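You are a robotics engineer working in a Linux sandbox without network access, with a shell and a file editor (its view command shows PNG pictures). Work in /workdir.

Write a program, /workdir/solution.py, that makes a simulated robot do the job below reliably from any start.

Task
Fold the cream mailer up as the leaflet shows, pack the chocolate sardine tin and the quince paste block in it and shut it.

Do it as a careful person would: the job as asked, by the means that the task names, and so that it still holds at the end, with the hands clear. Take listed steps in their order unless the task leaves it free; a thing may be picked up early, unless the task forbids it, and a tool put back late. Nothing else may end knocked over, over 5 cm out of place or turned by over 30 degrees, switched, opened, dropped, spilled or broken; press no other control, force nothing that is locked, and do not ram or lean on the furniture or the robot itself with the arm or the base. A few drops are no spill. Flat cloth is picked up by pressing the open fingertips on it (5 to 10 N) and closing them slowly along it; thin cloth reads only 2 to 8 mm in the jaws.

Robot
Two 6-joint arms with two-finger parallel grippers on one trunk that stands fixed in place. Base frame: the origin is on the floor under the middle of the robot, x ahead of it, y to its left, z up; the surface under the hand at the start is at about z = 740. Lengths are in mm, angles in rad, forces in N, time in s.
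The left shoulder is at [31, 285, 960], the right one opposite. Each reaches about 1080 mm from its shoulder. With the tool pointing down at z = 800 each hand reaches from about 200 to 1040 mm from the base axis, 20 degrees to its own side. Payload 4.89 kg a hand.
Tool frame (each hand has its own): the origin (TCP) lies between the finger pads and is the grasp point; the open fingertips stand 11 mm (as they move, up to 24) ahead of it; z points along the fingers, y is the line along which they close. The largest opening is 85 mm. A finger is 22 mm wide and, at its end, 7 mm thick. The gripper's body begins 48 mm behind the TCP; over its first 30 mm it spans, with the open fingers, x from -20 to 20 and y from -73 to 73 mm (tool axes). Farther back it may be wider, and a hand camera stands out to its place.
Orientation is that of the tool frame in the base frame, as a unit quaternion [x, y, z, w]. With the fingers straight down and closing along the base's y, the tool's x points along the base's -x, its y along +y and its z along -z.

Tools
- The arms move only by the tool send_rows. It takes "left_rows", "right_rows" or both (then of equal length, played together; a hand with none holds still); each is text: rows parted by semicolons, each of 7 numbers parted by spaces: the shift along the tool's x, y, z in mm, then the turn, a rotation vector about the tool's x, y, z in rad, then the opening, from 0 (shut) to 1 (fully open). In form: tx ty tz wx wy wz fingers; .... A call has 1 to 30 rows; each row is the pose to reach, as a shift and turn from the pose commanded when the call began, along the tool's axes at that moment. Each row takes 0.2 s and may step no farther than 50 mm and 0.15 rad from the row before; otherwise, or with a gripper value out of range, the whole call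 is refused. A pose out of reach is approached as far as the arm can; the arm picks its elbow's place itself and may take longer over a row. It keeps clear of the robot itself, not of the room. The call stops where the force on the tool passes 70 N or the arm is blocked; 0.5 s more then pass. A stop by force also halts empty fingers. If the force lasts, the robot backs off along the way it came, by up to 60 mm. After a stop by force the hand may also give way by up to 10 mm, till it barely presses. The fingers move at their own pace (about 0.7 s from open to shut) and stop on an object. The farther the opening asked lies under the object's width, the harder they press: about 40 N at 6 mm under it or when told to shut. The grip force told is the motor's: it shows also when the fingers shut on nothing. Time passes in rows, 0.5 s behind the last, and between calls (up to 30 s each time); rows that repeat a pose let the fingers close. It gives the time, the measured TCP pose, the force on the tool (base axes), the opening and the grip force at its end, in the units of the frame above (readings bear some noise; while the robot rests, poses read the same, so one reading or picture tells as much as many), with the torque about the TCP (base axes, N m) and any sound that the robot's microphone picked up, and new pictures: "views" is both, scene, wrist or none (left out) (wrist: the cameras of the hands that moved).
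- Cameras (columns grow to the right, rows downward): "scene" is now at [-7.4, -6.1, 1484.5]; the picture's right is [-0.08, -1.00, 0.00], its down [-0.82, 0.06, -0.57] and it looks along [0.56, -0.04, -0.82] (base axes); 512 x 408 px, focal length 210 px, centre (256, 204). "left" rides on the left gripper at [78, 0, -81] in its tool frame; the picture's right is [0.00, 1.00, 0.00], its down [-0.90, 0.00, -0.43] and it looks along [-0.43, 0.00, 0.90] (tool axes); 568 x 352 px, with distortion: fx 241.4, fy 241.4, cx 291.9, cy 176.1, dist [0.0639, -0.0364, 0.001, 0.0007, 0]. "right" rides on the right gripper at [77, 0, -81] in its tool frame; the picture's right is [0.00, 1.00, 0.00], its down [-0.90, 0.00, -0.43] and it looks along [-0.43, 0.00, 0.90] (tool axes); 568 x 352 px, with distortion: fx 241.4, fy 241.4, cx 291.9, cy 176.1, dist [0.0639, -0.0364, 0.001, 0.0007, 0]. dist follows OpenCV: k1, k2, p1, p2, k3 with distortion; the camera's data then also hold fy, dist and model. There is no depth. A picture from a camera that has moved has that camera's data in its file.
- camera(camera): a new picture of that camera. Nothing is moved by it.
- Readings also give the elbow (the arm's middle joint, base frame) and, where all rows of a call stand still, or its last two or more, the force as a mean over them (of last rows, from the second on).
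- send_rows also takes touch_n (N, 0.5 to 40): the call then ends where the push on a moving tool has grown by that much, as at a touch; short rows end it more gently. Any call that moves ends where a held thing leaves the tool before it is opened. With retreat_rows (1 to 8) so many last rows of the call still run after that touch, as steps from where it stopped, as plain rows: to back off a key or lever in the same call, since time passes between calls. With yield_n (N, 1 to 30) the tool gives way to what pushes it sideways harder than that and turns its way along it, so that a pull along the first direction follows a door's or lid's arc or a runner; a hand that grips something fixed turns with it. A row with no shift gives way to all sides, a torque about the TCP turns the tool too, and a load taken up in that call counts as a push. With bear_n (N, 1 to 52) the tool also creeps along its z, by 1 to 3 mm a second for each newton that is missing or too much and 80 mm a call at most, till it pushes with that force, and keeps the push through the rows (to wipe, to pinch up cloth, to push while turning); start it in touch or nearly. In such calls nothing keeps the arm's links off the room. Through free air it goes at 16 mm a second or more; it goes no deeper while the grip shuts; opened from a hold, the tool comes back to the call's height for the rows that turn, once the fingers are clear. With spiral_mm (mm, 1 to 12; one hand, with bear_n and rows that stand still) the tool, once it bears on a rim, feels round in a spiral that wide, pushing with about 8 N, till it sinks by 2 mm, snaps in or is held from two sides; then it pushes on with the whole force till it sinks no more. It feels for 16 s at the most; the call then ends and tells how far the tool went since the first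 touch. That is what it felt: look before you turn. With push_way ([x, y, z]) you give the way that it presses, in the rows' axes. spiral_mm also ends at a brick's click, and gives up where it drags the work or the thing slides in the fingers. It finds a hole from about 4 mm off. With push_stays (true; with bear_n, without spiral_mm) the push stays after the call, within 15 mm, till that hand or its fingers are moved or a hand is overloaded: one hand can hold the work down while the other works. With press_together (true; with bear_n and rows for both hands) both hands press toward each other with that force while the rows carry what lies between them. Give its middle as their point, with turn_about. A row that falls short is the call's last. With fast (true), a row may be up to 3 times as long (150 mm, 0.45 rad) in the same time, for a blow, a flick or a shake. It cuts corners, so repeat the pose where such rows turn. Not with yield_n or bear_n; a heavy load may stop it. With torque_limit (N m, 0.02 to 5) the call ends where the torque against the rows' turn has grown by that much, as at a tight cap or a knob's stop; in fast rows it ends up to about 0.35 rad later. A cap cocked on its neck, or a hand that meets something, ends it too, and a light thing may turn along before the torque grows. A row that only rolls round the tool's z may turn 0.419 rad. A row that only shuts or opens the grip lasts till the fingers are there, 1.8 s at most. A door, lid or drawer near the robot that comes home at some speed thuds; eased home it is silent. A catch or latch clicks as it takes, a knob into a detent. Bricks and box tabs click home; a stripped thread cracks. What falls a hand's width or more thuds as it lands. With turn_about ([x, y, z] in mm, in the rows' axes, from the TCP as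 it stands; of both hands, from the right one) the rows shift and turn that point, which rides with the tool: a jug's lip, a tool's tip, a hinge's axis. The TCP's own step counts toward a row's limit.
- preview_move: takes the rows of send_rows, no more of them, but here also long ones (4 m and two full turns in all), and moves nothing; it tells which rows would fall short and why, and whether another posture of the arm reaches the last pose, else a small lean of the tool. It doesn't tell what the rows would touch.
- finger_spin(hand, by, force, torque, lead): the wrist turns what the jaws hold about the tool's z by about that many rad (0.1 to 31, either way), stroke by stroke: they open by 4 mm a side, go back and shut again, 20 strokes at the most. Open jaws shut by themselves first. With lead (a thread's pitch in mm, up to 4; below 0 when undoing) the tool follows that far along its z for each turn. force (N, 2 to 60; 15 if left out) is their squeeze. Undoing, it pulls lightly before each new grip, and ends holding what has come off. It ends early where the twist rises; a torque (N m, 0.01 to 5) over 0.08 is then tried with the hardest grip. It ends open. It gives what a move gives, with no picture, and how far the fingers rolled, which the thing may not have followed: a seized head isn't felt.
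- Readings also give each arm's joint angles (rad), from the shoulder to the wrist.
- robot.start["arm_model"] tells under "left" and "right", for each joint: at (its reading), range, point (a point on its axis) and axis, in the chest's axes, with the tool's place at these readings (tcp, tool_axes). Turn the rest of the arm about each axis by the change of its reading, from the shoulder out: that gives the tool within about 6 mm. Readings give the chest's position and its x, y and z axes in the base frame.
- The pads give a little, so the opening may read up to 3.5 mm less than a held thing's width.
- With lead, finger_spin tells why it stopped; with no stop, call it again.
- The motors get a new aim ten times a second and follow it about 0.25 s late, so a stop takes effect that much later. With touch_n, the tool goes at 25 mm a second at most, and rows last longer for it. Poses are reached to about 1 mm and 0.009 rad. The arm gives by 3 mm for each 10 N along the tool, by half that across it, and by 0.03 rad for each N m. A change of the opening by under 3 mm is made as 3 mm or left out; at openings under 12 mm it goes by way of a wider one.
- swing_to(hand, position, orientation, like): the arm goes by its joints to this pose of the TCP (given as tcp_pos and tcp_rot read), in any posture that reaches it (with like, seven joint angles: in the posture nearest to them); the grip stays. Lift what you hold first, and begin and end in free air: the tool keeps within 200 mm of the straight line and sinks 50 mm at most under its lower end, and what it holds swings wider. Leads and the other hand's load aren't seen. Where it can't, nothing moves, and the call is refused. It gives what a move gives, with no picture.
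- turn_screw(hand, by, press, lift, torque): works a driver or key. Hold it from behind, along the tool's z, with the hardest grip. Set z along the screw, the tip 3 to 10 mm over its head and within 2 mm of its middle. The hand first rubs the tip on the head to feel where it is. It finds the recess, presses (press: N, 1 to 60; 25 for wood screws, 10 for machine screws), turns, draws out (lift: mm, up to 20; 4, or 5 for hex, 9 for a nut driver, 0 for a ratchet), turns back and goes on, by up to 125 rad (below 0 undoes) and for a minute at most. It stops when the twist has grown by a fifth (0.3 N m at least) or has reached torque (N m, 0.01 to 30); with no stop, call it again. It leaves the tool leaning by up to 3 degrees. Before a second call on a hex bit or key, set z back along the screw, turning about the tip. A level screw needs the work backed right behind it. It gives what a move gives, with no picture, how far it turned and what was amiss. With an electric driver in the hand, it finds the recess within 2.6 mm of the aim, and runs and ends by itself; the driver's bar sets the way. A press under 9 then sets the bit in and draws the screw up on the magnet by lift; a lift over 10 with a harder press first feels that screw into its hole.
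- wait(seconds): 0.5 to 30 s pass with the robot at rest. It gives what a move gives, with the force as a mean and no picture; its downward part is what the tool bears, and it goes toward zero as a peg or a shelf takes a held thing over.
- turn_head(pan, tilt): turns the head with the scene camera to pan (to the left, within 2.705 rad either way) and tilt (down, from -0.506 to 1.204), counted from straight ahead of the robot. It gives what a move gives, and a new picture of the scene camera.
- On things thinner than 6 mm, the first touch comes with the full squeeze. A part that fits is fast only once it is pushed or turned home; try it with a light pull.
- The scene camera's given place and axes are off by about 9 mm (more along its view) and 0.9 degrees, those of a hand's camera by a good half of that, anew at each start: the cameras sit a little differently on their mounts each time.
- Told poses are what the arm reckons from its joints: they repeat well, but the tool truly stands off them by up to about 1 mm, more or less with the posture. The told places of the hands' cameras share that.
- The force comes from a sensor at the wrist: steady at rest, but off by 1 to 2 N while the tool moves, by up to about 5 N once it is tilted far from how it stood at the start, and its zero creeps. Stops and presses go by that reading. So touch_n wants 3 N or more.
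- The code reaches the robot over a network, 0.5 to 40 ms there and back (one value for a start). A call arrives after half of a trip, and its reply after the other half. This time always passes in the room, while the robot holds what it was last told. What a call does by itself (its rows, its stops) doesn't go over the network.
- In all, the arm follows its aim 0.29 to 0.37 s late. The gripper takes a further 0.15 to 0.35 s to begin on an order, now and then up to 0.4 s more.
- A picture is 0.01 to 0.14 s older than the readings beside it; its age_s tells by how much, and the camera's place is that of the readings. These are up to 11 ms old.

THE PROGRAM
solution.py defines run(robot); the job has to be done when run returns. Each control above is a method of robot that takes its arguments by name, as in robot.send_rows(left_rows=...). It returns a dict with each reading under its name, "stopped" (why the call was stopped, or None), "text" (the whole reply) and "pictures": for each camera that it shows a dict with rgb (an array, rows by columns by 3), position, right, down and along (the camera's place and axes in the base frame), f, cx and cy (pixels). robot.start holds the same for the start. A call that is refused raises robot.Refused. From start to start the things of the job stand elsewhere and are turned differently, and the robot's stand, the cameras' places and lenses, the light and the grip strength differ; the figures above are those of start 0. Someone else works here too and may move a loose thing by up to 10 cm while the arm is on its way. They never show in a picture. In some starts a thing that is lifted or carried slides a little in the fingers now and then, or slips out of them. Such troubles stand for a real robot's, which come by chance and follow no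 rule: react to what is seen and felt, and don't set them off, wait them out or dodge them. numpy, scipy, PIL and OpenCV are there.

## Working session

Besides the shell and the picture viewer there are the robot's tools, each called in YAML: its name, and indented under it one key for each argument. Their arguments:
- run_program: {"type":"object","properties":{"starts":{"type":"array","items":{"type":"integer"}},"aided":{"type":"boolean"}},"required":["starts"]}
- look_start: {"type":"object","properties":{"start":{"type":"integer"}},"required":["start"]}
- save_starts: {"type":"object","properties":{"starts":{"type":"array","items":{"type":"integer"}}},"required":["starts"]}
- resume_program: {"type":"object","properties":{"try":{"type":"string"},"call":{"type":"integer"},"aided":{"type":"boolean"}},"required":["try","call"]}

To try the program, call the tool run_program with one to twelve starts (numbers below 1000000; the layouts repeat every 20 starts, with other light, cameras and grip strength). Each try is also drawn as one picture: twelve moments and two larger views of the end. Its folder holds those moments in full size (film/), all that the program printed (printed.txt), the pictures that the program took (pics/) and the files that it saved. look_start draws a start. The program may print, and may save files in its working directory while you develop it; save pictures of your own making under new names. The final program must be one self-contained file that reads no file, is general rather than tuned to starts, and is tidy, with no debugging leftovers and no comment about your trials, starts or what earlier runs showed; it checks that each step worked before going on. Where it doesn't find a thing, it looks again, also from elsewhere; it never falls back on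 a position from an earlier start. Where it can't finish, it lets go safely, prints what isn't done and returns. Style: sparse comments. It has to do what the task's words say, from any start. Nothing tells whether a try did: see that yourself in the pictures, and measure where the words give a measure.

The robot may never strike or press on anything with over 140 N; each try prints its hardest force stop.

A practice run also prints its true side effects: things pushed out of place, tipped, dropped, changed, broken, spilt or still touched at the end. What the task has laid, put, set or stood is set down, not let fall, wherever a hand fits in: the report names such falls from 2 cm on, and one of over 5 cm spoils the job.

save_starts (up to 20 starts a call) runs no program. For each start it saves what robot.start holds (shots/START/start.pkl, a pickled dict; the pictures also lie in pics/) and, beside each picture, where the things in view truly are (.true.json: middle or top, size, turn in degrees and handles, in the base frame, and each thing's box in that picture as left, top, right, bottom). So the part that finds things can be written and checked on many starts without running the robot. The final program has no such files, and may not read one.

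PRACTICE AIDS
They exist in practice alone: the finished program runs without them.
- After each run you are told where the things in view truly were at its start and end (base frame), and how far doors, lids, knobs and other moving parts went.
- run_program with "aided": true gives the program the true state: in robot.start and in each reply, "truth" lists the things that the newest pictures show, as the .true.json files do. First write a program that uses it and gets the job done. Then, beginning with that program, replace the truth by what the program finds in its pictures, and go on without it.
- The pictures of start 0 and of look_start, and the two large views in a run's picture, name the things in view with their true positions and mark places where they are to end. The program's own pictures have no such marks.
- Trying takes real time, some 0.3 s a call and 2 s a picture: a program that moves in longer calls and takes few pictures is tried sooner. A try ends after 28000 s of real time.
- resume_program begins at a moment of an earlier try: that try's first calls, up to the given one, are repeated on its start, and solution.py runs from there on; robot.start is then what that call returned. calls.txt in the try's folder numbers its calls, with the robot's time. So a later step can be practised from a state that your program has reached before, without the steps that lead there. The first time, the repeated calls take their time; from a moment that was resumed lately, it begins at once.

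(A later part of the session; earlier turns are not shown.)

```bash
cd /workdir && cat src/2_see.py
```

```text
# ---------------------------------------------------------------- the card's shape

def rect(x0, x1, y0, y1):
    return [(x0, y0), (x1, y0), (x1, y1), (x0, y1)]


def blank():
    """name: (parent, point on its crease, direction away from the crease, outline), as the card lies flat."""
    tuck = [(242.5, 77.5), (285, 77.5), (295, 74.3), (302.3, 67), (305, 57)]
    ear = [(62, 90), (126, 90), (124, 119), (109, 144.5), (62, 144.5)]
    wing = [(131, 82.5), (235, 82.5), (214, 142), (180, 142), (156, 126.3), (141.5, 111), (133.3, 95.5)]
    panels = {'base': (None, None, None, rect(-59, 59, -93, 93)),
              'front': ('base', (-59, 0), (-1, 0), rect(-128, -59, -90, 90)),
              'back': ('base', (59, 0), (1, 0), rect(59, 128, -90, 90)),
              'lid': ('back', (128, 0), (1, 0), rect(128, 242.5, -82.5, 82.5)),
              'tuck': ('lid', (242.5, 0), (1, 0), tuck + [(x, -y) for x, y in tuck[::-1]])}
    for h, s in SIDE.items():
        for name, parent, crease, outline in (
                ('front ear', 'front', 90, [(-x, y) for x, y in ear]),
                ('back ear', 'back', 90, ear),
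                ('wing', 'lid', 82.5, wing),
                ('outer', 'base', 93, rect(-60.5, 60.5, 93, 162)),
                ('top', h + ' outer', 162, rect(-56.5, 56.5, 162, 169)),
                ('inner', h + ' top', 169, [(-56.5, 169), (56.5, 169), (53.3, 236), (-53.3, 236)])):
            panels[h + ' ' + name] = (parent, (0, crease * s), (0, s), [(x, y * s) for x, y in outline])
    return panels


class Panel:
    def __init__(self, parent, hinge, away, outline, children):
        self.parent = parent
        if parent:
            self.hinge, self.axis = np.array([*hinge, 1.5]), np.array([away[1], -away[0], 0.])
        self.corners = np.c_[np.array(outline, float), np.full(len(outline), 1.5)]
        sides = np.roll(self.corners, -1, 0) - self.corners
        lengths = np.linalg.norm(sides, axis=1)
        self.out = np.cross(sides, Z) / lengths[:, None]
        self.out *= np.sign((self.corners[0] - self.corners.mean(0)) @ self.out[0])
        self.limit = (self.corners * self.out).sum(1)
        counts = np.maximum(lengths / 7, 1).astype(int)
        points = np.vstack([c + s * (np.arange(n)[:, None] + 0.5) / n for c, s, n in zip(self.corners, sides, counts)])
        own = np.ones(len(points), bool)
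        for _, point, way, _ in children:
            own &= abs((points[:, :2] - point) @ way) > 0.1
        self.points, self.normals = points[own], np.repeat(self.out, counts, 0)[own]
        self.tangents = np.cross(Z, self.normals)
        self.crease = abs((self.points[:, :2] - hinge) @ away) < 0.1 if parent else np.zeros(own.sum(), bool)


PANELS = {name: Panel(*p, [c for c in blank().values() if c[0] == name]) for name, p in blank().items()}
HINGES = list(PANELS)[1:]
PLACE = ('x', 'y', 'yaw')
RANGE = {'lid': (-70, 91), **dict.fromkeys(('front', 'back', 'left outer', 'right outer'), (0, 105))}


def placed(state):
    """Each panel's turn and shift from the flat card to the base frame."""
    frames = {'base': (turn(Z, state['yaw']), np.array([state['x'], state['y'], TABLE]))}
    for name in HINGES:
        p = PANELS[name]
        R, (P, t) = turn(p.axis, state[name]), frames[p.parent]
        frames[name] = P @ R, t + P @ (p.hinge - R @ p.hinge)
    return frames


# ---------------------------------------------------------------- seeing

class Camera:
    def __init__(self):
        self.mount, self.cream = np.zeros(6), np.array([1.03, 1, 0.92])


def gripper_spheres(opening):
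    w = opening / 2
    spheres = [(0, 0, -z, 46) for z in range(110, 330, 25)] + [(80, 0, -105, 34), (-45, 0, -105, 28)]
    for s in (1, -1):
        spheres += [(0, s * (w + 5), z, 15) for z in (14, 0, -14)] + [(0, 22 * s, -70, 30)]
        spheres += [(0, s * y, z, 23) for y, z in np.linspace((w + 12, -28), (50 + w / 4, -66), 5)]
    return np.array(spheres, float)


def sample(image, uv):
    shape = uv.shape[:-1] + image.shape[2:]
    if not uv.size:
        return np.zeros(shape)
    return cv2.remap(image, uv.astype(np.float32).reshape(-1, uv.shape[-2], 2), None, cv2.INTER_LINEAR).reshape(shape)


class View:
    """A picture, with maps of what the grippers leave free and of what has the card's colour."""

    def __init__(self, picture, reading, camera):
        self.picture, self.mount = picture, camera.mount
        self.given = np.c_[picture['right'], picture['down'], picture['along']]
        self.rgb = cv2.GaussianBlur(picture['rgb'].astype(np.float32), (0, 0), 0.7) + 1
        self.tone = self.rgb / camera.cream
        free, (eye, axes) = np.ones(self.rgb.shape[:2], np.uint8), self.pose()
        for h in HANDS:
            spheres = gripper_spheres(reading[h + '_opening'])
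            centres = reading[h + '_tcp_pos'] + Rot.from_quat(reading[h + '_tcp_rot']).apply(spheres[:, :3])
            for uv, depth, radius in zip(self.project(centres), (centres - eye) @ axes[:, 2], spheres[:, 3]):
                if depth > radius + 10 and abs(uv).max() < 2000:
                    cv2.circle(free, (round(uv[0]), round(uv[1])), int(picture['f'] * radius / depth) + 2, 0, -1)
        self.free = cv2.erode(free, np.ones((5, 5)), borderValue=0).astype(np.float32)
        # Shaded card grows warmer along one line of hue.
        r, g, b = np.moveaxis(cv2.GaussianBlur(self.tone, (0, 0), 1), 2, 0)
        red, yellow = np.log(r / g), np.log(g / b)
        on_line = np.exp(-((red - 0.5 * yellow) / (0.028 + 0.08 * abs(yellow))) ** 4)
        warm = np.clip((yellow + 0.035 - np.maximum(150 - g, 0) / 900) / 0.02, 0, 1)
        self.card = on_line * warm * np.clip(g / 20 - 1.5, 0, 1)

    def pose(self):
        return self.picture['position'] + self.given @ self.mount[:3], self.given @ cv2.Rodrigues(rad(self.mount[3:]))[0]

    def project(self, points):
        c, (eye, axes) = self.picture, self.pose()
        q = (points - eye) @ axes
        z = np.maximum(q[..., 2], 1)
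        x, y = q[..., 0] / z, q[..., 1] / z
        k = c.get('dist', [0] * 5)
        r = np.minimum(x * x + y * y, 2.2)
        s = 1 + r * (k[0] + r * (k[1] + r * k[4]))
        u = x * s + 2 * k[2] * x * y + k[3] * (r + 2 * x * x)
        v = y * s + 2 * k[3] * x * y + k[2] * (r + 2 * y * y)
        return np.stack([c['cx'] + c['f'] * u, c['cy'] + c.get('fy', c['f']) * v], -1) - 0.5

    def ground(self, uv, z):
        c, (eye, axes) = self.picture, self.pose()
        rays = np.c_[(uv - [c['cx'], c['cy']]) / c['f'], np.ones(len(uv))] @ axes.T
        return eye + rays * (z - eye[2]) / np.minimum(rays[:, 2:], -0.05)

    def discount_floor(self, point, yaw):
        """Beyond the table's edge the card's colour proves nothing."""
        pixels = np.indices(self.card.shape).reshape(2, -1).T[:, ::-1]
        beyond = ((self.ground(pixels, TABLE) - point) @ turn(Z, yaw)[:, 0] < 4).reshape(self.card.shape)
        self.card[beyond] = np.minimum(self.card[beyond], 0.45)

    def covered(self, state):
        mask = np.zeros(self.free.shape, np.uint8)
        for name, (R, t) in placed(state).items():
            corners = np.clip(self.project(PANELS[name].corners @ R.T + t) * 8, -3e4, 3e4)
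            cv2.fillPoly(mask, [corners.astype(np.int32)], 1, shift=3)
        return (mask > 0) & (self.free > 0)


def hand_views(readings, cameras):
    return [View(r['pictures'][h], r, cameras[h]) for r in readings for h in HANDS]


def hidden(eye, points, frames, own, margin):
    out = np.zeros(len(points), bool)
    far = np.linalg.norm(points - eye, axis=1)
    for i, (name, (R, t)) in enumerate(frames.items()):
        start, ray = (eye - t) @ R, (points - eye) @ R
        k = (1.5 - start[2]) / np.where(ray[:, 2] == 0, 1e-9, ray[:, 2])
        inside = ((start + k[:, None] * ray) @ PANELS[name].out.T < PANELS[name].limit + 1).all(1)
        out |= inside & (k > 0) & ((k - 1) * far < margin) & (own != i)
    return out


class Outline:
    """The edges of the card that a view should show, as points that ride on their panels."""

    def __init__(self, view, state):
        self.view = view
        frames, eye = placed(state), view.pose()[0]
        parts = []
        for i, (name, (R, t)) in enumerate(frames.items()):
            p = PANELS[name]
            sight = (eye - t) @ R - p.points
            local = p.points + np.where((sight * p.normals).sum(1) > 0, 0, 1.5 * np.sign(sight[:, 2]))[:, None] * Z
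            flat = p.crease & (abs(state.get(name, 0)) < 35)
            parts.append((np.full(len(local), i), local, local @ R.T + t, p.normals @ R.T, p.tangents @ R.T, p.crease, flat))
        own, local, points, out, along, crease, flat = map(np.concatenate, zip(*parts))
        uv = view.project(points)
        seen = ~flat & (sample(view.free, uv) > 0.9) & ~hidden(eye, points, frames, own, -4)
        foot = abs(local[:, 1]) > 235
        seen &= crease | foot | ~hidden(eye, points + 4 * out, frames, own, 2.5)
        self.own, self.local, self.points, self.out, self.uv = (v[seen] for v in (own, local, points, out, uv))
        tangent = view.project(self.points + along[seen]) - self.uv
        size = np.linalg.norm(tangent, axis=1) + 1e-9
        self.normal = tangent[:, ::-1] * [1, -1] / size[:, None]
        self.normal *= np.where(((view.project(self.points + self.out) - self.uv) * self.normal).sum(1) < 0, -1, 1)[:, None]
        # Edges that fall on the same line of the picture share its weight.
        across, beside = (abs(self.uv @ v.T - (self.uv * v).sum(1)) for v in (self.normal, tangent / size[:, None]))
        crowd = np.maximum(1 - beside / (7 * size), 0) * np.clip(2.5 - across / 2, 0, 1) * (self.normal @ self.normal.T) ** 2
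        self.weight = np.minimum(size / 0.6, 1.5) * np.where(crease[seen], 0.5, 1) / np.maximum(crowd.sum(1), 1)

    def shifts(self, state):
        R, t = map(np.array, zip(*placed(state).values()))
        points = np.einsum('nij,nj->ni', R[self.own], self.local) + t[self.own]
        return ((self.view.project(points) - self.uv) * self.normal).sum(1)

    def contrast(self, reach):
        """The picture's edge strength at each pixel across the outline."""
        line = self.uv[:, None] + self.normal[:, None] * np.arange(-reach - 3, reach + 2)[:, None]
        aside = (self.normal[:, ::-1] * [2, -2])[:, None]
        colour = sum(sample(self.view.rgb, line + k * aside) for k in (-1, 0, 1)) / 3
        change = (colour[:, 4:] - colour[:, 2:-2]) / (colour[:, 4:] + colour[:, 2:-2] + 40)
        grey = change.mean(2)
        strength = np.sqrt(grey ** 2 + 3 * ((change - grey[..., None]) ** 2).sum(2))
        return strength * np.clip((colour[:, :-4, 0] - 50) / 40, 0, 1)

    def peaks(self, reach):
        contrast = self.contrast(reach + 1)
        a, b, c = contrast[:, :-2], contrast[:, 1:-1], contrast[:, 2:]
        top = (b > a) & (b >= c)
        place = np.arange(-reach, reach + 1) - 0.3 + top * 0.5 * (c - a) / np.maximum(2 * b - a - c, 1e-6)
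        return place, top * b ** 2 / (b ** 2 + 0.03 ** 2)


def fit(views, state, free, reaches):
    """Moves the free values, each (holder, key, spread), till the outlines lie on edges. Gives the share that do."""
    def values():
        return np.array([holder[key] for holder, key, _ in free], float)

    prior, stiff = values(), 1 / np.array([spread for _, _, spread in free]) ** 2
    for reach in reaches:
        outlines = [Outline(view, state) for view in views]
        place, strength = map(np.vstack, zip(*(o.peaks(reach) for o in outlines)))
        weight = np.concatenate([o.weight for o in outlines])
        slope = []
        for holder, key, _ in free:
            holder[key] += 0.05
            slope.append(np.concatenate([o.shifts(state) for o in outlines]) / 0.05)
            holder[key] -= 0.05
        slope, step = np.array(slope), np.zeros(len(free))
        for width in np.geomspace(reach * 0.7, max(reach * 0.25, 0.7), 8):
            near = strength * np.exp(-0.5 * ((place - (step @ slope)[:, None]) / width) ** 2)
            near *= (weight / (near.sum(1) + 0.25))[:, None]
            pull = slope @ (near * place).sum(1) + stiff * (prior - values())
            step = np.linalg.solve((slope * near.sum(1)) @ slope.T + np.diag(stiff), pull)
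        for (holder, key, _), change in zip(free, step):
            holder[key] += change
    return near.sum() / (weight.sum() + 3)


def adjust(views, state, reaches, loose=()):
    return fit(views, state, [(state, k, 10) for k in PLACE] + [(state, k, 3) for k in loose], reaches)


def score(views, state):
    total = 0
    for view in views:
        o = Outline(view, state)
        edge = (o.contrast(2) * [0.4, 0.85, 1, 0.85, 0.4]).max(1) ** 2
        total += o.weight @ (edge / (edge + 0.045 ** 2) - 0.35) + (view.card[view.covered(state)] - 0.45).sum() / 25
    return total


def search(views, state, reach=120, swing=32, step=12):
    """The card's best place near the given one; its creases stay as they are."""
    shifts = np.mgrid[-reach:reach + 1:step, -reach:reach + 1:step, 0:1].reshape(3, -1).T
    yaws = state['yaw'] + np.arange(-swing, swing + 1, 4)
    total = np.zeros((len(yaws), len(shifts)))
    for view in views:
        light = cv2.GaussianBlur(np.log(view.rgb[..., 0] + 25) + 0.3 * view.card, (0, 0), 1.5)
        for i, yaw in enumerate(yaws):
            o = Outline(view, {**state, 'yaw': yaw})
            inner, outer = (view.project(shifts[:, None] + (o.points + d * o.out)[::3]) for d in (-9, 9))
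            drop = np.clip(sample(light, inner) - sample(light, outer), -0.5, 0.5)
            total[i] += (drop * sample(view.free, inner) * sample(view.free, outer)).sum(1)
    places = [dict(state)]
    for _ in range(3):
        i, j = np.unravel_index(total.argmax(), total.shape)
        places.append({**state, 'x': state['x'] + shifts[j, 0], 'y': state['y'] + shifts[j, 1], 'yaw': yaws[i]})
        total[np.ix_(abs(yaws - yaws[i]) < 9, np.linalg.norm(shifts - shifts[j], axis=1) < 20)] = -np.inf
    for place in places:
        adjust(views, place, (9, 5, 3))
    return max(places, key=lambda place: score(views, place))


def locate(views, guess, loose, reach):
    """The card's place and the angles of the loose creases, from a guess at them: (score, match, state)."""
    state = search(views, guess, reach)
    for span, step in ((36, 4), (9, 3)):
        for name in loose:
            angles = np.unique(np.clip(state[name] + np.arange(-span, span + 1, step), *RANGE.get(name, (-90, 120))))
            state[name] = max(angles, key=lambda a: score(views, {**state, name: a}) - 0.1 * abs(a - state[name]))
        match = adjust(views, state, (6, 4, 3), loose)
    return score(views, state), match, state


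def calibrate(readings, cameras, state):
    """The flat card shows how the hands' cameras sit on their mounts, and how they render its colour."""
    free = [(state, k, 20) for k in PLACE]
    free += [(cameras[h].mount, i, spread) for h in HANDS for i, spread in enumerate((5, 5, 10, 0.6, 0.6, 0.6))]
    for reaches in ((14, 8, 4), (3, 3, 3)):
        views = hand_views(readings, cameras)
        match = fit(views, state, free, reaches)
    for i, h in enumerate(HANDS):
        colour = np.vstack([view.rgb[view.covered(state)] for view in views[i::2]])
        cameras[h].cream = np.median(colour / colour[:, 1:2], 0)
    return match


def redness(tone):
    return np.log(tone + 6) @ [1, -2, 1] * (tone[..., 0] > 50)


def blueness(tone):
    return np.log(tone + 15) @ [-0.5, -0.5, 1]


def table_edge(views, state):
    """The table's near edge, where its green begins: a point on it and its turn."""
    x, y = np.mgrid[-330:-50:2, -330:331:6]
    lines = []
    for yaw in np.arange(-12, 12.1, 0.5):
        points = np.dstack([state['x'] + x - y * np.tan(rad(yaw)), state['y'] + y, np.full(x.shape, TABLE)])
        rise = 0
        for view in views:
            uv = view.project(points)
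            green, valid = np.log(sample(view.tone, uv) + 10) @ [-1, 1, 0], sample(view.free * (1 - view.card), uv)
            rise = rise + (np.clip(green[3:] - green[:-3], -0.08, 0.08) * valid[3:] * valid[:-3]).mean(1)
        rise = np.convolve(rise, [1, 1, 1], 'same')
        lines.append((rise.max(), state['x'] + x[rise.argmax(), 0] + 3, yaw))
    _, x, yaw = max(lines)
    return np.array([x, state['y'], TABLE]), yaw


def clutter(views, edge):
    """Points of the table that other things stand on."""
    x, y = np.mgrid[15:560:4, -480:480:4]
    points = edge + np.dstack([x, y, np.full(x.shape, 8)])
    votes = seen = 0
    for view in views:
        uv = view.project(points)
        coloured = (view.tone[..., 0] > 1.3 * view.tone[..., 1] + 3) | (blueness(view.tone) > 0.25)
        votes, seen = votes + sample(coloured * view.free, uv), seen + sample(view.free, uv)
    return points[cv2.morphologyEx((votes > 0.4 * seen + 0.1).astype(np.uint8), cv2.MORPH_OPEN, np.ones((2, 2))) > 0]


AROUND = np.array([(np.cos(a), np.sin(a)) for a in rad(np.arange(5, 360, 10))])


class Item:
    """A flat block, 21 mm thick. Its place is x, y, the height of its foot and the bearing of its long side."""

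    def __init__(self, name, length, width, corner, colour, levels):
        self.name, self.length, self.width, self.colour, self.levels = name, length, width, colour, levels
        ring = np.sign(AROUND) * [length / 2 - corner, width / 2 - corner] + corner * AROUND
        self.shape = np.vstack([np.c_[ring, np.full(len(ring), z)] for z in (2, 19)])

    def body(self, place):
        return self.shape @ turn(Z, place[3]).T + place[:3]

    def patches(self, view):
        colour = self.colour(view.tone)
        for level in self.levels:
            mask = cv2.morphologyEx((colour > level).astype(np.uint8), cv2.MORPH_CLOSE, np.ones((5, 5)))
            for contour in cv2.findContours(mask, cv2.RETR_EXTERNAL, cv2.CHAIN_APPROX_NONE)[0]:
                if len(contour) > 40:
                    yield contour[:, 0].astype(float)

    def find(self, view, z):
        """The place of the patch that has the item's colour and outline, its foot near this height; else None."""
        found = []
        for pixels in self.patches(view):
            (x, y), size, yaw = cv2.minAreaRect(view.ground(pixels, z + 15)[:, :2].astype(np.float32))
            far = np.linalg.norm(view.pose()[0] - [x, y, z])
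            if far < 620 and 0.6 < max(size) / self.length < 1.6 and 0.6 < min(size) / self.width < 2:
                extent, scale = (pixels @ AROUND.T).max(0) + 0.7, view.picture['f'] / far

                def misfit(place):
                    return np.r_[((view.project(self.body(place)) @ AROUND.T).max(0) - extent) / scale, 0.6 * (place[2] - z)]

                best = least_squares(misfit, [x, y, z, yaw + 90 * (size[0] < size[1])], loss='soft_l1')
                found.append((abs(best.fun[:-1]).mean() + abs(best.x[2] - z) / 12, best.x))
        error, place = min(found, key=lambda f: f[0], default=(np.inf, None))
        return place if error < 4 else None


QUINCE = Item('quince paste block', 85, 55, 2, redness, (0.48, 0.39, 0.32, 0.26, 0.21, 0.17, 0.13))
TIN = Item('chocolate sardine tin', 106, 58, 12, blueness, (0.32, 0.24, 0.18, 0.13, 0.09))
```

```bash
cd /workdir && sed -n 1,390p src/3_job.py
```

```text
# ---------------------------------------------------------------- finding the card

def lookout(b, h, z=300):
    s = SIDE[h]
    return b.at([-10, 140 * s, z], hand(0, 8 * s, 180 - 90 * s), 1)


def aside(b, h, z=190):
    s = SIDE[h]
    return b.at([30, 220 * s, z], hand(8, 15 * s, 180 - 45 * s))


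def survey(b):
    """Finds the flat card, the table's edge and what else stands there."""
    views = [b.view('scene')]
    for pan in (0.2, 0.6, -0.2):
        b.state = search(views, b.state, 300, 72, 15)
        origin, M = b.frame()
        middle, readings = origin + 60 * M[:, 0], []
        b.cameras.update({h: Camera() for h in HANDS})
        for x, y, lean_x, lean_y, camera in ((0, 190, 0, 8, -90), (-90, 135, 12, 4, 0), (-60, 140, 0, 8, 90)):
            poses = {h: (middle + [x, y * s, 320], hand(lean_x, lean_y * s, 180 - camera * s), 1) for h, s in SIDE.items()}
            with contextlib.suppress(Failed):
                b.move(**poses, rest=2, views='wrist')
                readings.append(b.r)
        views = hand_views(readings, b.cameras)
        if views:
            b.state = search(views, b.state)
            if calibrate(readings, b.cameras, b.state) > 0.6:
                b.views = hand_views(readings, b.cameras)
                b.edge = table_edge(b.views, b.state)
                b.clutter = clutter(b.views, b.edge[0])
                return
        b.call('turn_head', pan=pan, tilt=0.95)
        views = views[-2:] + [b.view('scene')]
    raise Failed('the flat mailer is not to be seen')


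def locked(h):
    """The creases that stand square once this side's tabs are in their slots."""
    return ['front', 'back'] + [h + ' ' + name for name in ('front ear', 'back ear', 'outer', 'top', 'inner')]


def look(b, outcomes):
    """Finds the card again, with its creases near the likeliest of these outcomes or as they were."""
    walls = () if b.latched else ('front', 'back')
    loose = [name for name in HINGES if name in (*walls, 'lid') or any(name in o for o in outcomes)]
    sightings = []
    for z, reach in ((300, 120), (260, 120), (400, 240), (320, 120)):
        b.move(**{h: lookout(b, h, z) for h in HANDS}, rest=2, views='wrist')
        b.take_stock()
        b.views = hand_views([b.r], b.cameras)
        for view in b.views:
            view.discount_floor(*b.edge)
        _, match, state = max((locate(b.views, {**b.state, **o}, loose, reach) for o in (*outcomes, {})), key=lambda r: r[0] * r[1])
        moved = np.hypot(state['x'] - b.state['x'], state['y'] - b.state['y']) > 30
        sightings.append((match - 0.2 * moved, state))
        if sightings[-1][0] > 0.57:
            break
        if match > 0.45:
            b.state.update({k: state[k] for k in PLACE})
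    match, state = max(sightings, key=lambda r: r[0])
    if match < 0.42:
        raise Failed('the mailer is not to be seen')
    b.latched = {h for h in b.latched if state[h + ' outer'] > 78}
    b.state = {**state, **{name: 90 for h in b.latched for name in locked(h)}}


# ---------------------------------------------------------------- holding the card

class Crease:
    """A crease through a point. Its panel lies along `flat` at 0 degrees and along `up` at 90."""

    def __init__(self, point, flat, up):
        self.point, self.flat, self.up = np.array(point, float), flat, up

    def along(self, a):
        return self.flat * np.cos(rad(a)) + self.up * np.sin(rad(a))

    def behind(self, a, r, R, gap=0):
        """Where the shut fingertips push the panel to this angle, r from the crease."""
        ahead = self.along(a + 90)
        return self.point + r * self.along(a) - (1.5 + gap + half_width(R, ahead)) * ahead


def half_width(R, way):
    return 11 * abs(way @ R[:, 0]) + 6.5 * abs(way @ R[:, 1])


def approach(b, **paths):
    """Brings the hands near. Before a step's first touch, sees that the card has not been moved meanwhile."""
    wary, b.wary = b.wary, False
    b.move(**paths, **(dict(rest=2, views='wrist') if wary else {}))
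    if wary and adjust([b.view(h) for h in paths], dict(b.state), (4, 3)) < 0.35:
        raise Failed('the mailer has been moved')


def press(b, h, point, R, newtons, way_in, **other):
    """Pins the card down with the shut fingertips."""
    p = np.array(point, float)
    approach(b, **{h: b.at(p + way_in, R)}, **other)
    b.move(**{h: b.at(p + 12 * Z, R)}, rest=1)
    zero = b.force(h)[2]
    p[2] -= newtons / 6
    b.move(**{h: b.at(p, R)}, step=4.5, rest=1)
    if b.force(h)[2] - zero < 3:
        raise Failed('there is nothing to press on')
    p[2] -= np.clip((newtons - b.force(h)[2] + zero) / 2.7, -3, 8)
    b.move(**{h: b.at(p, R)}, step=3, rest=1)


def press_floor(b, h, x, y, R, **other):
    press(b, h, (x, y, 2), R, 42, 108 * Z, **other)


def press_left_wall(b):
    press(b, 'left', (-5, 97.5, 70.5), hand(0, 25, 90), 30, [0, 60, 70])


def release(b, h, **other):
    p, R, g = b.aim[h]
    p = p + (b.r[h + '_tcp_pos'][2] + 3 - p[2]) * Z
    b.move(**{h: [(p, R, g), (p + 40 * Z, R, g), (p + 40 * Z - 75 * R[:, 2], R, g)]}, **other)


def pinch(b, h, tip, R, g, **other):
    pose = gripping(b.at(tip, R), g)
    approach(b, **{h: drawn_back(pose, 80)}, **other)
    b.move(**{h: [pose, gripping(pose, 0)]})
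    if not 1.5 < b.r[h + '_opening'] < 9:
        raise Failed('the card is not between the fingers')


def unpinch(b, h, tip, R, g):
    pose = gripping(b.at(tip, R), g)
    b.move(**{h: [gripping(pose, 0), pose]})
    b.move(**{h: drawn_back(pose, 80)})


def drawn_back(pose, by):
    return pose[0] - by * pose[1][:, 2], pose[1], pose[2]


def on_front(wall, down=0):
    R = turn(Y, wall - 90)
    return [-59, -25, 1.5 - down] + 34 * R @ Z, R @ hand(0, -22, 270)


def take_front(b, wall, **other):
    pinch(b, 'right', *on_front(b.state['front']), 0.5, **other)
    b.move(right=[b.at(*on_front(wall)), b.at(*on_front(wall, 5))], step=3)


def leave_front(b):
    unpinch(b, 'right', *on_front(90), 0.4)


def let_go(b):
    """Sets down what is carried, frees the card and takes both hands up."""
    if b.carried:
        with contextlib.suppress(Failed):
            set_down(b, b.tip('right')[2] + 5)
    for h in HANDS:
        p, R, g = b.measured(h, b.aim[h][2])
        if b.tip(h)[2] < 270:
            free = p, R, min((b.r[h + '_opening'] + 14) / 85, 1) if b.r[h + '_opening'] > 1.5 else g
            out = p + 80 * unit(Z / 2 - R[:, 2])
            for pose in (free, (out, *free[1:]), (out + max(TABLE + 230 - out[2], 0) * Z, *free[1:])):
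                with contextlib.suppress(Failed):
                    b.move(**{h: pose}, step=20)
    b.carried = None


# ---------------------------------------------------------------- front and back walls

def behind_edge(b):
    point, yaw = b.edge
    return (b.frame()[0] - point) @ turn(Z, yaw)[:, 0]


def squared(b):
    return behind_edge(b) < 116 and abs(b.state['yaw'] - b.edge[1]) < 5


def square_up(b):
    """Pushes the card by its side flaps till it lies square and its front flap juts over the table's edge."""
    start, margin = np.array([b.state[k] for k in PLACE]), behind_edge(b)
    wanted = np.clip(400 + 0.6 * max(start[1] - 200, 0) - start[0] + margin, 73, 108)
    flaps = np.array([(x, -y, 0) for x in (-56, -28, 0, 28, 56) for y in (170, 205, 238)] + [(x, -144, 0) for x in (-110, 110, 178, 213)])
    others = np.vstack([b.clutter[b.on_card(b.clutter)[:, 1] < -150], [0, 0, 0]])

    def place(k, left):
        return start + k * np.array([min(wanted - margin, -6), left, b.edge[1] - start[2]])

    def room(k, left):
        x, y, yaw = place(k, left)
        return cdist((flaps @ turn(Z, yaw).T)[:, :2] + [x, y], others[:, :2]).min()

    left = next((d for d in range(0, 70, 10) if all(room(k, d) > min(room(0, 0) - 3 + 45 * k, 40) for k in np.linspace(0, 1, 9))), 70)
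    spot = {'left': np.array([67, 180, 0]), 'right': np.array([71.5, -151.5, 0])}

    def tips(*stations):
        return {h: [b.at(spot[h] + [9 * off, 7 * s * off, z + level[h]], hand(0, 0)) for off, z in stations] for h, s in SIDE.items()}

    level = dict.fromkeys(HANDS, 0)
    approach(b, **tips((1, 130), (1, 60)))
    b.move(**tips((1, 12), (1, 5)), rest=1)
    b.move(**tips((1, -1.5)), step=3, rest=2)
    floor = {h: b.tip(h)[2] for h in HANDS}
    level = dict(floor)
    b.move(**tips((1, 3.2), (0.6, 1.2), (0, 1.2)), rest=1)
    strokes = int(abs(place(1, 0) - start) @ [1, 0, 3] / 55) + 1
    for stroke in range(strokes):
        paths = {h: [] for h in HANDS}
        for h in HANDS:
            level[h] += 0.7 * np.clip(floor[h] + 1.2 - b.tip(h)[2], -1, 1)
        for k in (stroke + np.linspace(0.2, 1, 5)) / strokes:
            b.state.update(zip(PLACE, place(k, left)))
            for h, poses in tips((0, 1.2)).items():
                paths[h] += poses
        b.move(**paths)
    b.move(**tips((0.3, 2.2), (1, 130)))


def front_wall(b):
    if not squared(b):
        return square_up(b)

    def leaning(x):
        # Close to the robot's body the wrist has less room to lean.
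        return hand(-8 * ramp(b.state['x'] + x, 186, 196), -6)

    crease, p, R = Crease([-59, -38, 1.5], -X, Z), np.array([-142., -38, -11]), leaning(-142)
    approach(b, right=b.at([-148, -68, 110], R), left=b.at([25, 30, 110], hand(18, 22)))
    press_floor(b, 'left', 22, 5, hand(18, 22), right=[b.at([-146, -38, 50], R), b.at(p, R)])
    zero = b.force('right')
    while p[0] < -128 and (push := (zero - b.force('right'))[0]) < 4.3 + b.attempt:
        p[0] += 1.3 if push < 1.5 else 0.5
        R = leaning(p[0])
        b.move(right=b.at(p, R))
    to_edge, path = (crease.point + 69 * crease.flat - p) @ R, []
    for a in np.r_[2, 5, 9, np.linspace(14, 139, 18), 142]:
        R = hand(-8 - 17 * ramp(a, 5, 60), -6 - 6 * ramp(a, 20, 75))
        lifting = crease.point + (69 - 1.5 * ramp(a, 0, 20)) * crease.along(a) - R @ to_edge
        path.append(b.at(lifting + (crease.behind(a, 55, R, -1) - lifting) * ramp(a, 50, 72), R))
    b.move(right=path[:5])
    b.move(right=path[5:], rest=2)
    b.wait(5)
    b.move(right=path[:11:-2])
    release(b, 'left', right=b.at([-120, -30, 110], hand(-15, -12)))


WING_EDGE, WING_OUT = np.array([229.3, 99.6, 0]), unit([0.947, 0.321, 0])


def at_wing(lean):
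    return turn(Y, lean) @ hand(0, 0, 109 - 19 * ramp(lean, 10, 45))


def feel_wing(b, R):
    """Creeps up to the left wing's edge, just clear of the table, till it pushes against it. Gives the tip's place."""
    def go(*tips, **options):
        b.move(left=[b.at(tip, R) for tip in tips], **options)

    edge = WING_EDGE + half_width(R, WING_OUT) * WING_OUT
    go(edge + 12 * WING_OUT + 15 * Z, edge + 6 * WING_OUT + 5 * Z, rest=2)
    zero = b.force('left')
    go(edge + 6 * WING_OUT - 1.5 * Z, step=3, rest=2)
    floor = b.tip('left')[2]
    for _ in range(4):
        p = edge + 6 * WING_OUT + (floor + 0.8) * Z
        go(b.tip('left') + 3 * Z, p + 5 * WING_OUT + Z, p + 5 * WING_OUT, p + 2.5 * WING_OUT, p, rest=1)
        for _ in range(14):
            height, push = b.tip('left')[2] - floor, (b.force('left') - zero) @ WING_OUT
            if push > 2 and height > 1.5:
                break
            if push > 5:
                return p
            p[2] += 0.7 * np.clip(0.15 - height, -0.8, 0.4)
            p -= WING_OUT * (2 if (p - edge) @ WING_OUT > 2.5 else 1.2 if push < 1.5 else min(1.2, (6 - push) / 4 + 0.2))
            go(p, rest=1)
        floor -= 0.3
    raise Failed("the wing's edge was not felt")


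def break_lid(b):
    """Bends the lid up by its edge, so that it stays a finger's width off the table."""
    R0 = at_wing(-2)
    crease, path = Crease(feel_wing(b, R0) - 6.5 * WING_OUT - 170 * X + 1.2 * Z, X, Z), []
    for a in np.degrees(np.r_[1, 2, 3.5, 5.5, 8, 12:110:6] / 170):
        R = at_wing(-2 + 47 * ramp(a, 8, 32))
        r = 170 - 0.8 * ramp(a, 0, 0.7) - 6 * ramp(a, 3, 36) ** 1.4
        path.append(b.at(crease.point + r * crease.along(a) - 1.2 * crease.along(a + 90) + 6.5 * R @ R0.T @ WING_OUT, R))
    b.move(left=path, rest=3)
    b.move(left=[b.at([232, 101, 75], at_wing(35)), b.at([255, 105, 30], at_wing(22))])


def back_wall(b):
    """Scoops the lid up by its wing, then pushes the wall itself well past upright."""
    press_floor(b, 'right', -15, 20, hand(-22, -13), left=[b.at(tip, at_wing(-2)) for tip in ([190, 170, 190], [248, 106, 30])])
    if 2 * b.state['back'] + b.state['lid'] < 25:
        break_lid(b)
    crease = Crease([59, WING_EDGE[1], 1.5], X, Z)
    path = [b.at(WING_EDGE + d, at_wing(22)) for d in ([17, 3, 6], [7, 0, 4], [2, 0, 4])]
    for a in np.r_[1, 2.7, 5.4, 8.8, 12.9, np.linspace(17.6, 78, 10)]:
        R = at_wing(22 + 28 * ramp(a, 0, 17.6))
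        edge = crease.point + (166.3 - 12 * ramp(a, 1.7, 44)) * crease.along(a) + 4 * crease.along(a + 90)
        path.append(b.at(edge + 6.5 * R[:, 1] * np.sign(R[0, 1]), R))
    b.move(left=path)
    crease, R = Crease([59, 30, 1.5], X, Z), hand(52, 10, 90)
    b.move(left=b.at(crease.behind(78, 105, R) + 15 * Y, R), step=15)
    b.move(left=[b.at(crease.behind(74, 69, R), R), b.at(crease.behind(78, 53, R), R)], step=15)
    path = [b.at(crease.behind(a, 53, R), R) for a in np.r_[54:139:7, 143, 148, 153, 158, 162, 166, 170]]
    b.move(left=path[4:], rest=2)
    b.wait(5)
    b.move(left=path[::-2])
    b.move(left=[b.at([165, 40, 90], R), b.at([185, 190, 150], hand(25, 10, 90)), b.at([110, 240, 190], hand(10, 10, 110))])
    release(b, 'right')


# ---------------------------------------------------------------- ears and side walls

# The ear's angle, then the hand's lean in x, its lean outward, its camera's turn inward and the height of its tip.
BACK_EAR = [(-78, 46, 30, 20, 26), (-45, 38, 48, 5, 24), (-15, 28, 52, 15, 24), (25, 9, 48, 30, 24), (90, 2, 36, 30, 26), (160, -7, 34, 15, 26)]
FRONT_EAR = {'left': [(-45, 17, 20, 30, 48), (0, 16, 30, 30, 36), (35, 13, 31, 25, 29), (90, 6, 30, 15, 27), (135, 6, 34, 5, 27), (160, 12, 36, 0, 26)],
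             'right': [(-45, -3, 28, 20, 28), (0, -5, 36, 20, 20), (35, -3, 36, 20, 20), (90, 4, 34, 15, 24), (135, 6, 34, 5, 27), (160, 12, 36, 0, 26)]}


def keyed(keys, a):
    keys = np.array(keys, float)
    return [np.interp(a, keys[:, 0], column) for column in keys.T[1:]]


def overfold(b, h, pose):
    """Pushes a small flap on from behind to 160 degrees, from where it springs back to 90."""
    b.move(**{h: [pose(a) for a in np.linspace(22, 160, 12)]}, rest=3)
    b.wait(4)
    b.move(**{h: [pose(a) for a in (135, 110, 85, 75)] + [pose(70, [0, 70 * SIDE[h], 25])]})


def ear(b, h, end, wall):
    s, keys = SIDE[h], BACK_EAR if end > 0 else FRONT_EAR[h]
    foot, first = Crease([59 * end, 90 * s, 1.5], end * X, Z), keys[0][0]

    def pose(a, shift=0):
        lean_x, lean_y, camera, height = keyed(keys, a)
        R = hand(lean_x, lean_y * s, 180 - camera * s)
        crease = Crease(foot.point + height * foot.along(wall), s * Y, foot.along(wall + 90))
        return b.at(crease.behind(a, 42 - 5 * ramp(a, 20, 90), R) + shift, R)

    way_in = ([55, 75 * s, 50], [30, 15 * s, 10]) if end > 0 else ([25, 45 * s, 60], [0, 0, 52])
    b.move(**{h: [pose(first, shift) for shift in (*way_in, 0)]})
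    b.move(**{h: [pose(a) for a in np.linspace(first, 10, 8)[1:]]})
    overfold(b, h, pose)


def ears(b, h):
    if h == 'right':
        press_floor(b, 'left', 0, 35, hand(5, 22), right=aside(b, h, 120))
    else:
        take_front(b, 88, left=aside(b, h))
    if b.state[h + ' back ear'] < 75:
        ear(b, h, 1, np.clip(b.state['back'] - 2, 70, 90))
    if b.state[h + ' front ear'] < 75:
        ear(b, h, -1, np.clip(b.state['front'] - 3, 70, 90) if h == 'right' else 88)
    if h == 'right':
        release(b, 'left', right=aside(b, h))
    else:
        b.move(left=aside(b, h))
        leave_front(b)


def break_sides(b, wall):
    """Rolls the box to either side, so that the table bends each side flap a little way up."""
    take_front(b, 90, left=b.at([70, 210, 400], hand(0, 10, 140)))
    tip, R = on_front(90)
    b.move(right=b.at(tip, R))
    for s in (1, -1):
        pivot = np.array([0, 93 * s, 1.5])
        path = [b.at(pivot + turn(X, -a * s) @ (tip - pivot) + (1 + a / 4.5) * Z, turn(X, -a * s) @ R) for a in range(0, 41, 5)]
        b.move(right=path, rest=4)
        b.move(right=path[::-1] + [b.at(tip, R)])
    b.move(right=b.at(*on_front(wall, 5)), step=3)


def raise_lid(b):
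    """Bends the lid forward, so that its weight no longer pulls the back wall out."""
    def pose(a, shift=0):
        k = ramp(a, 15, 100)
```

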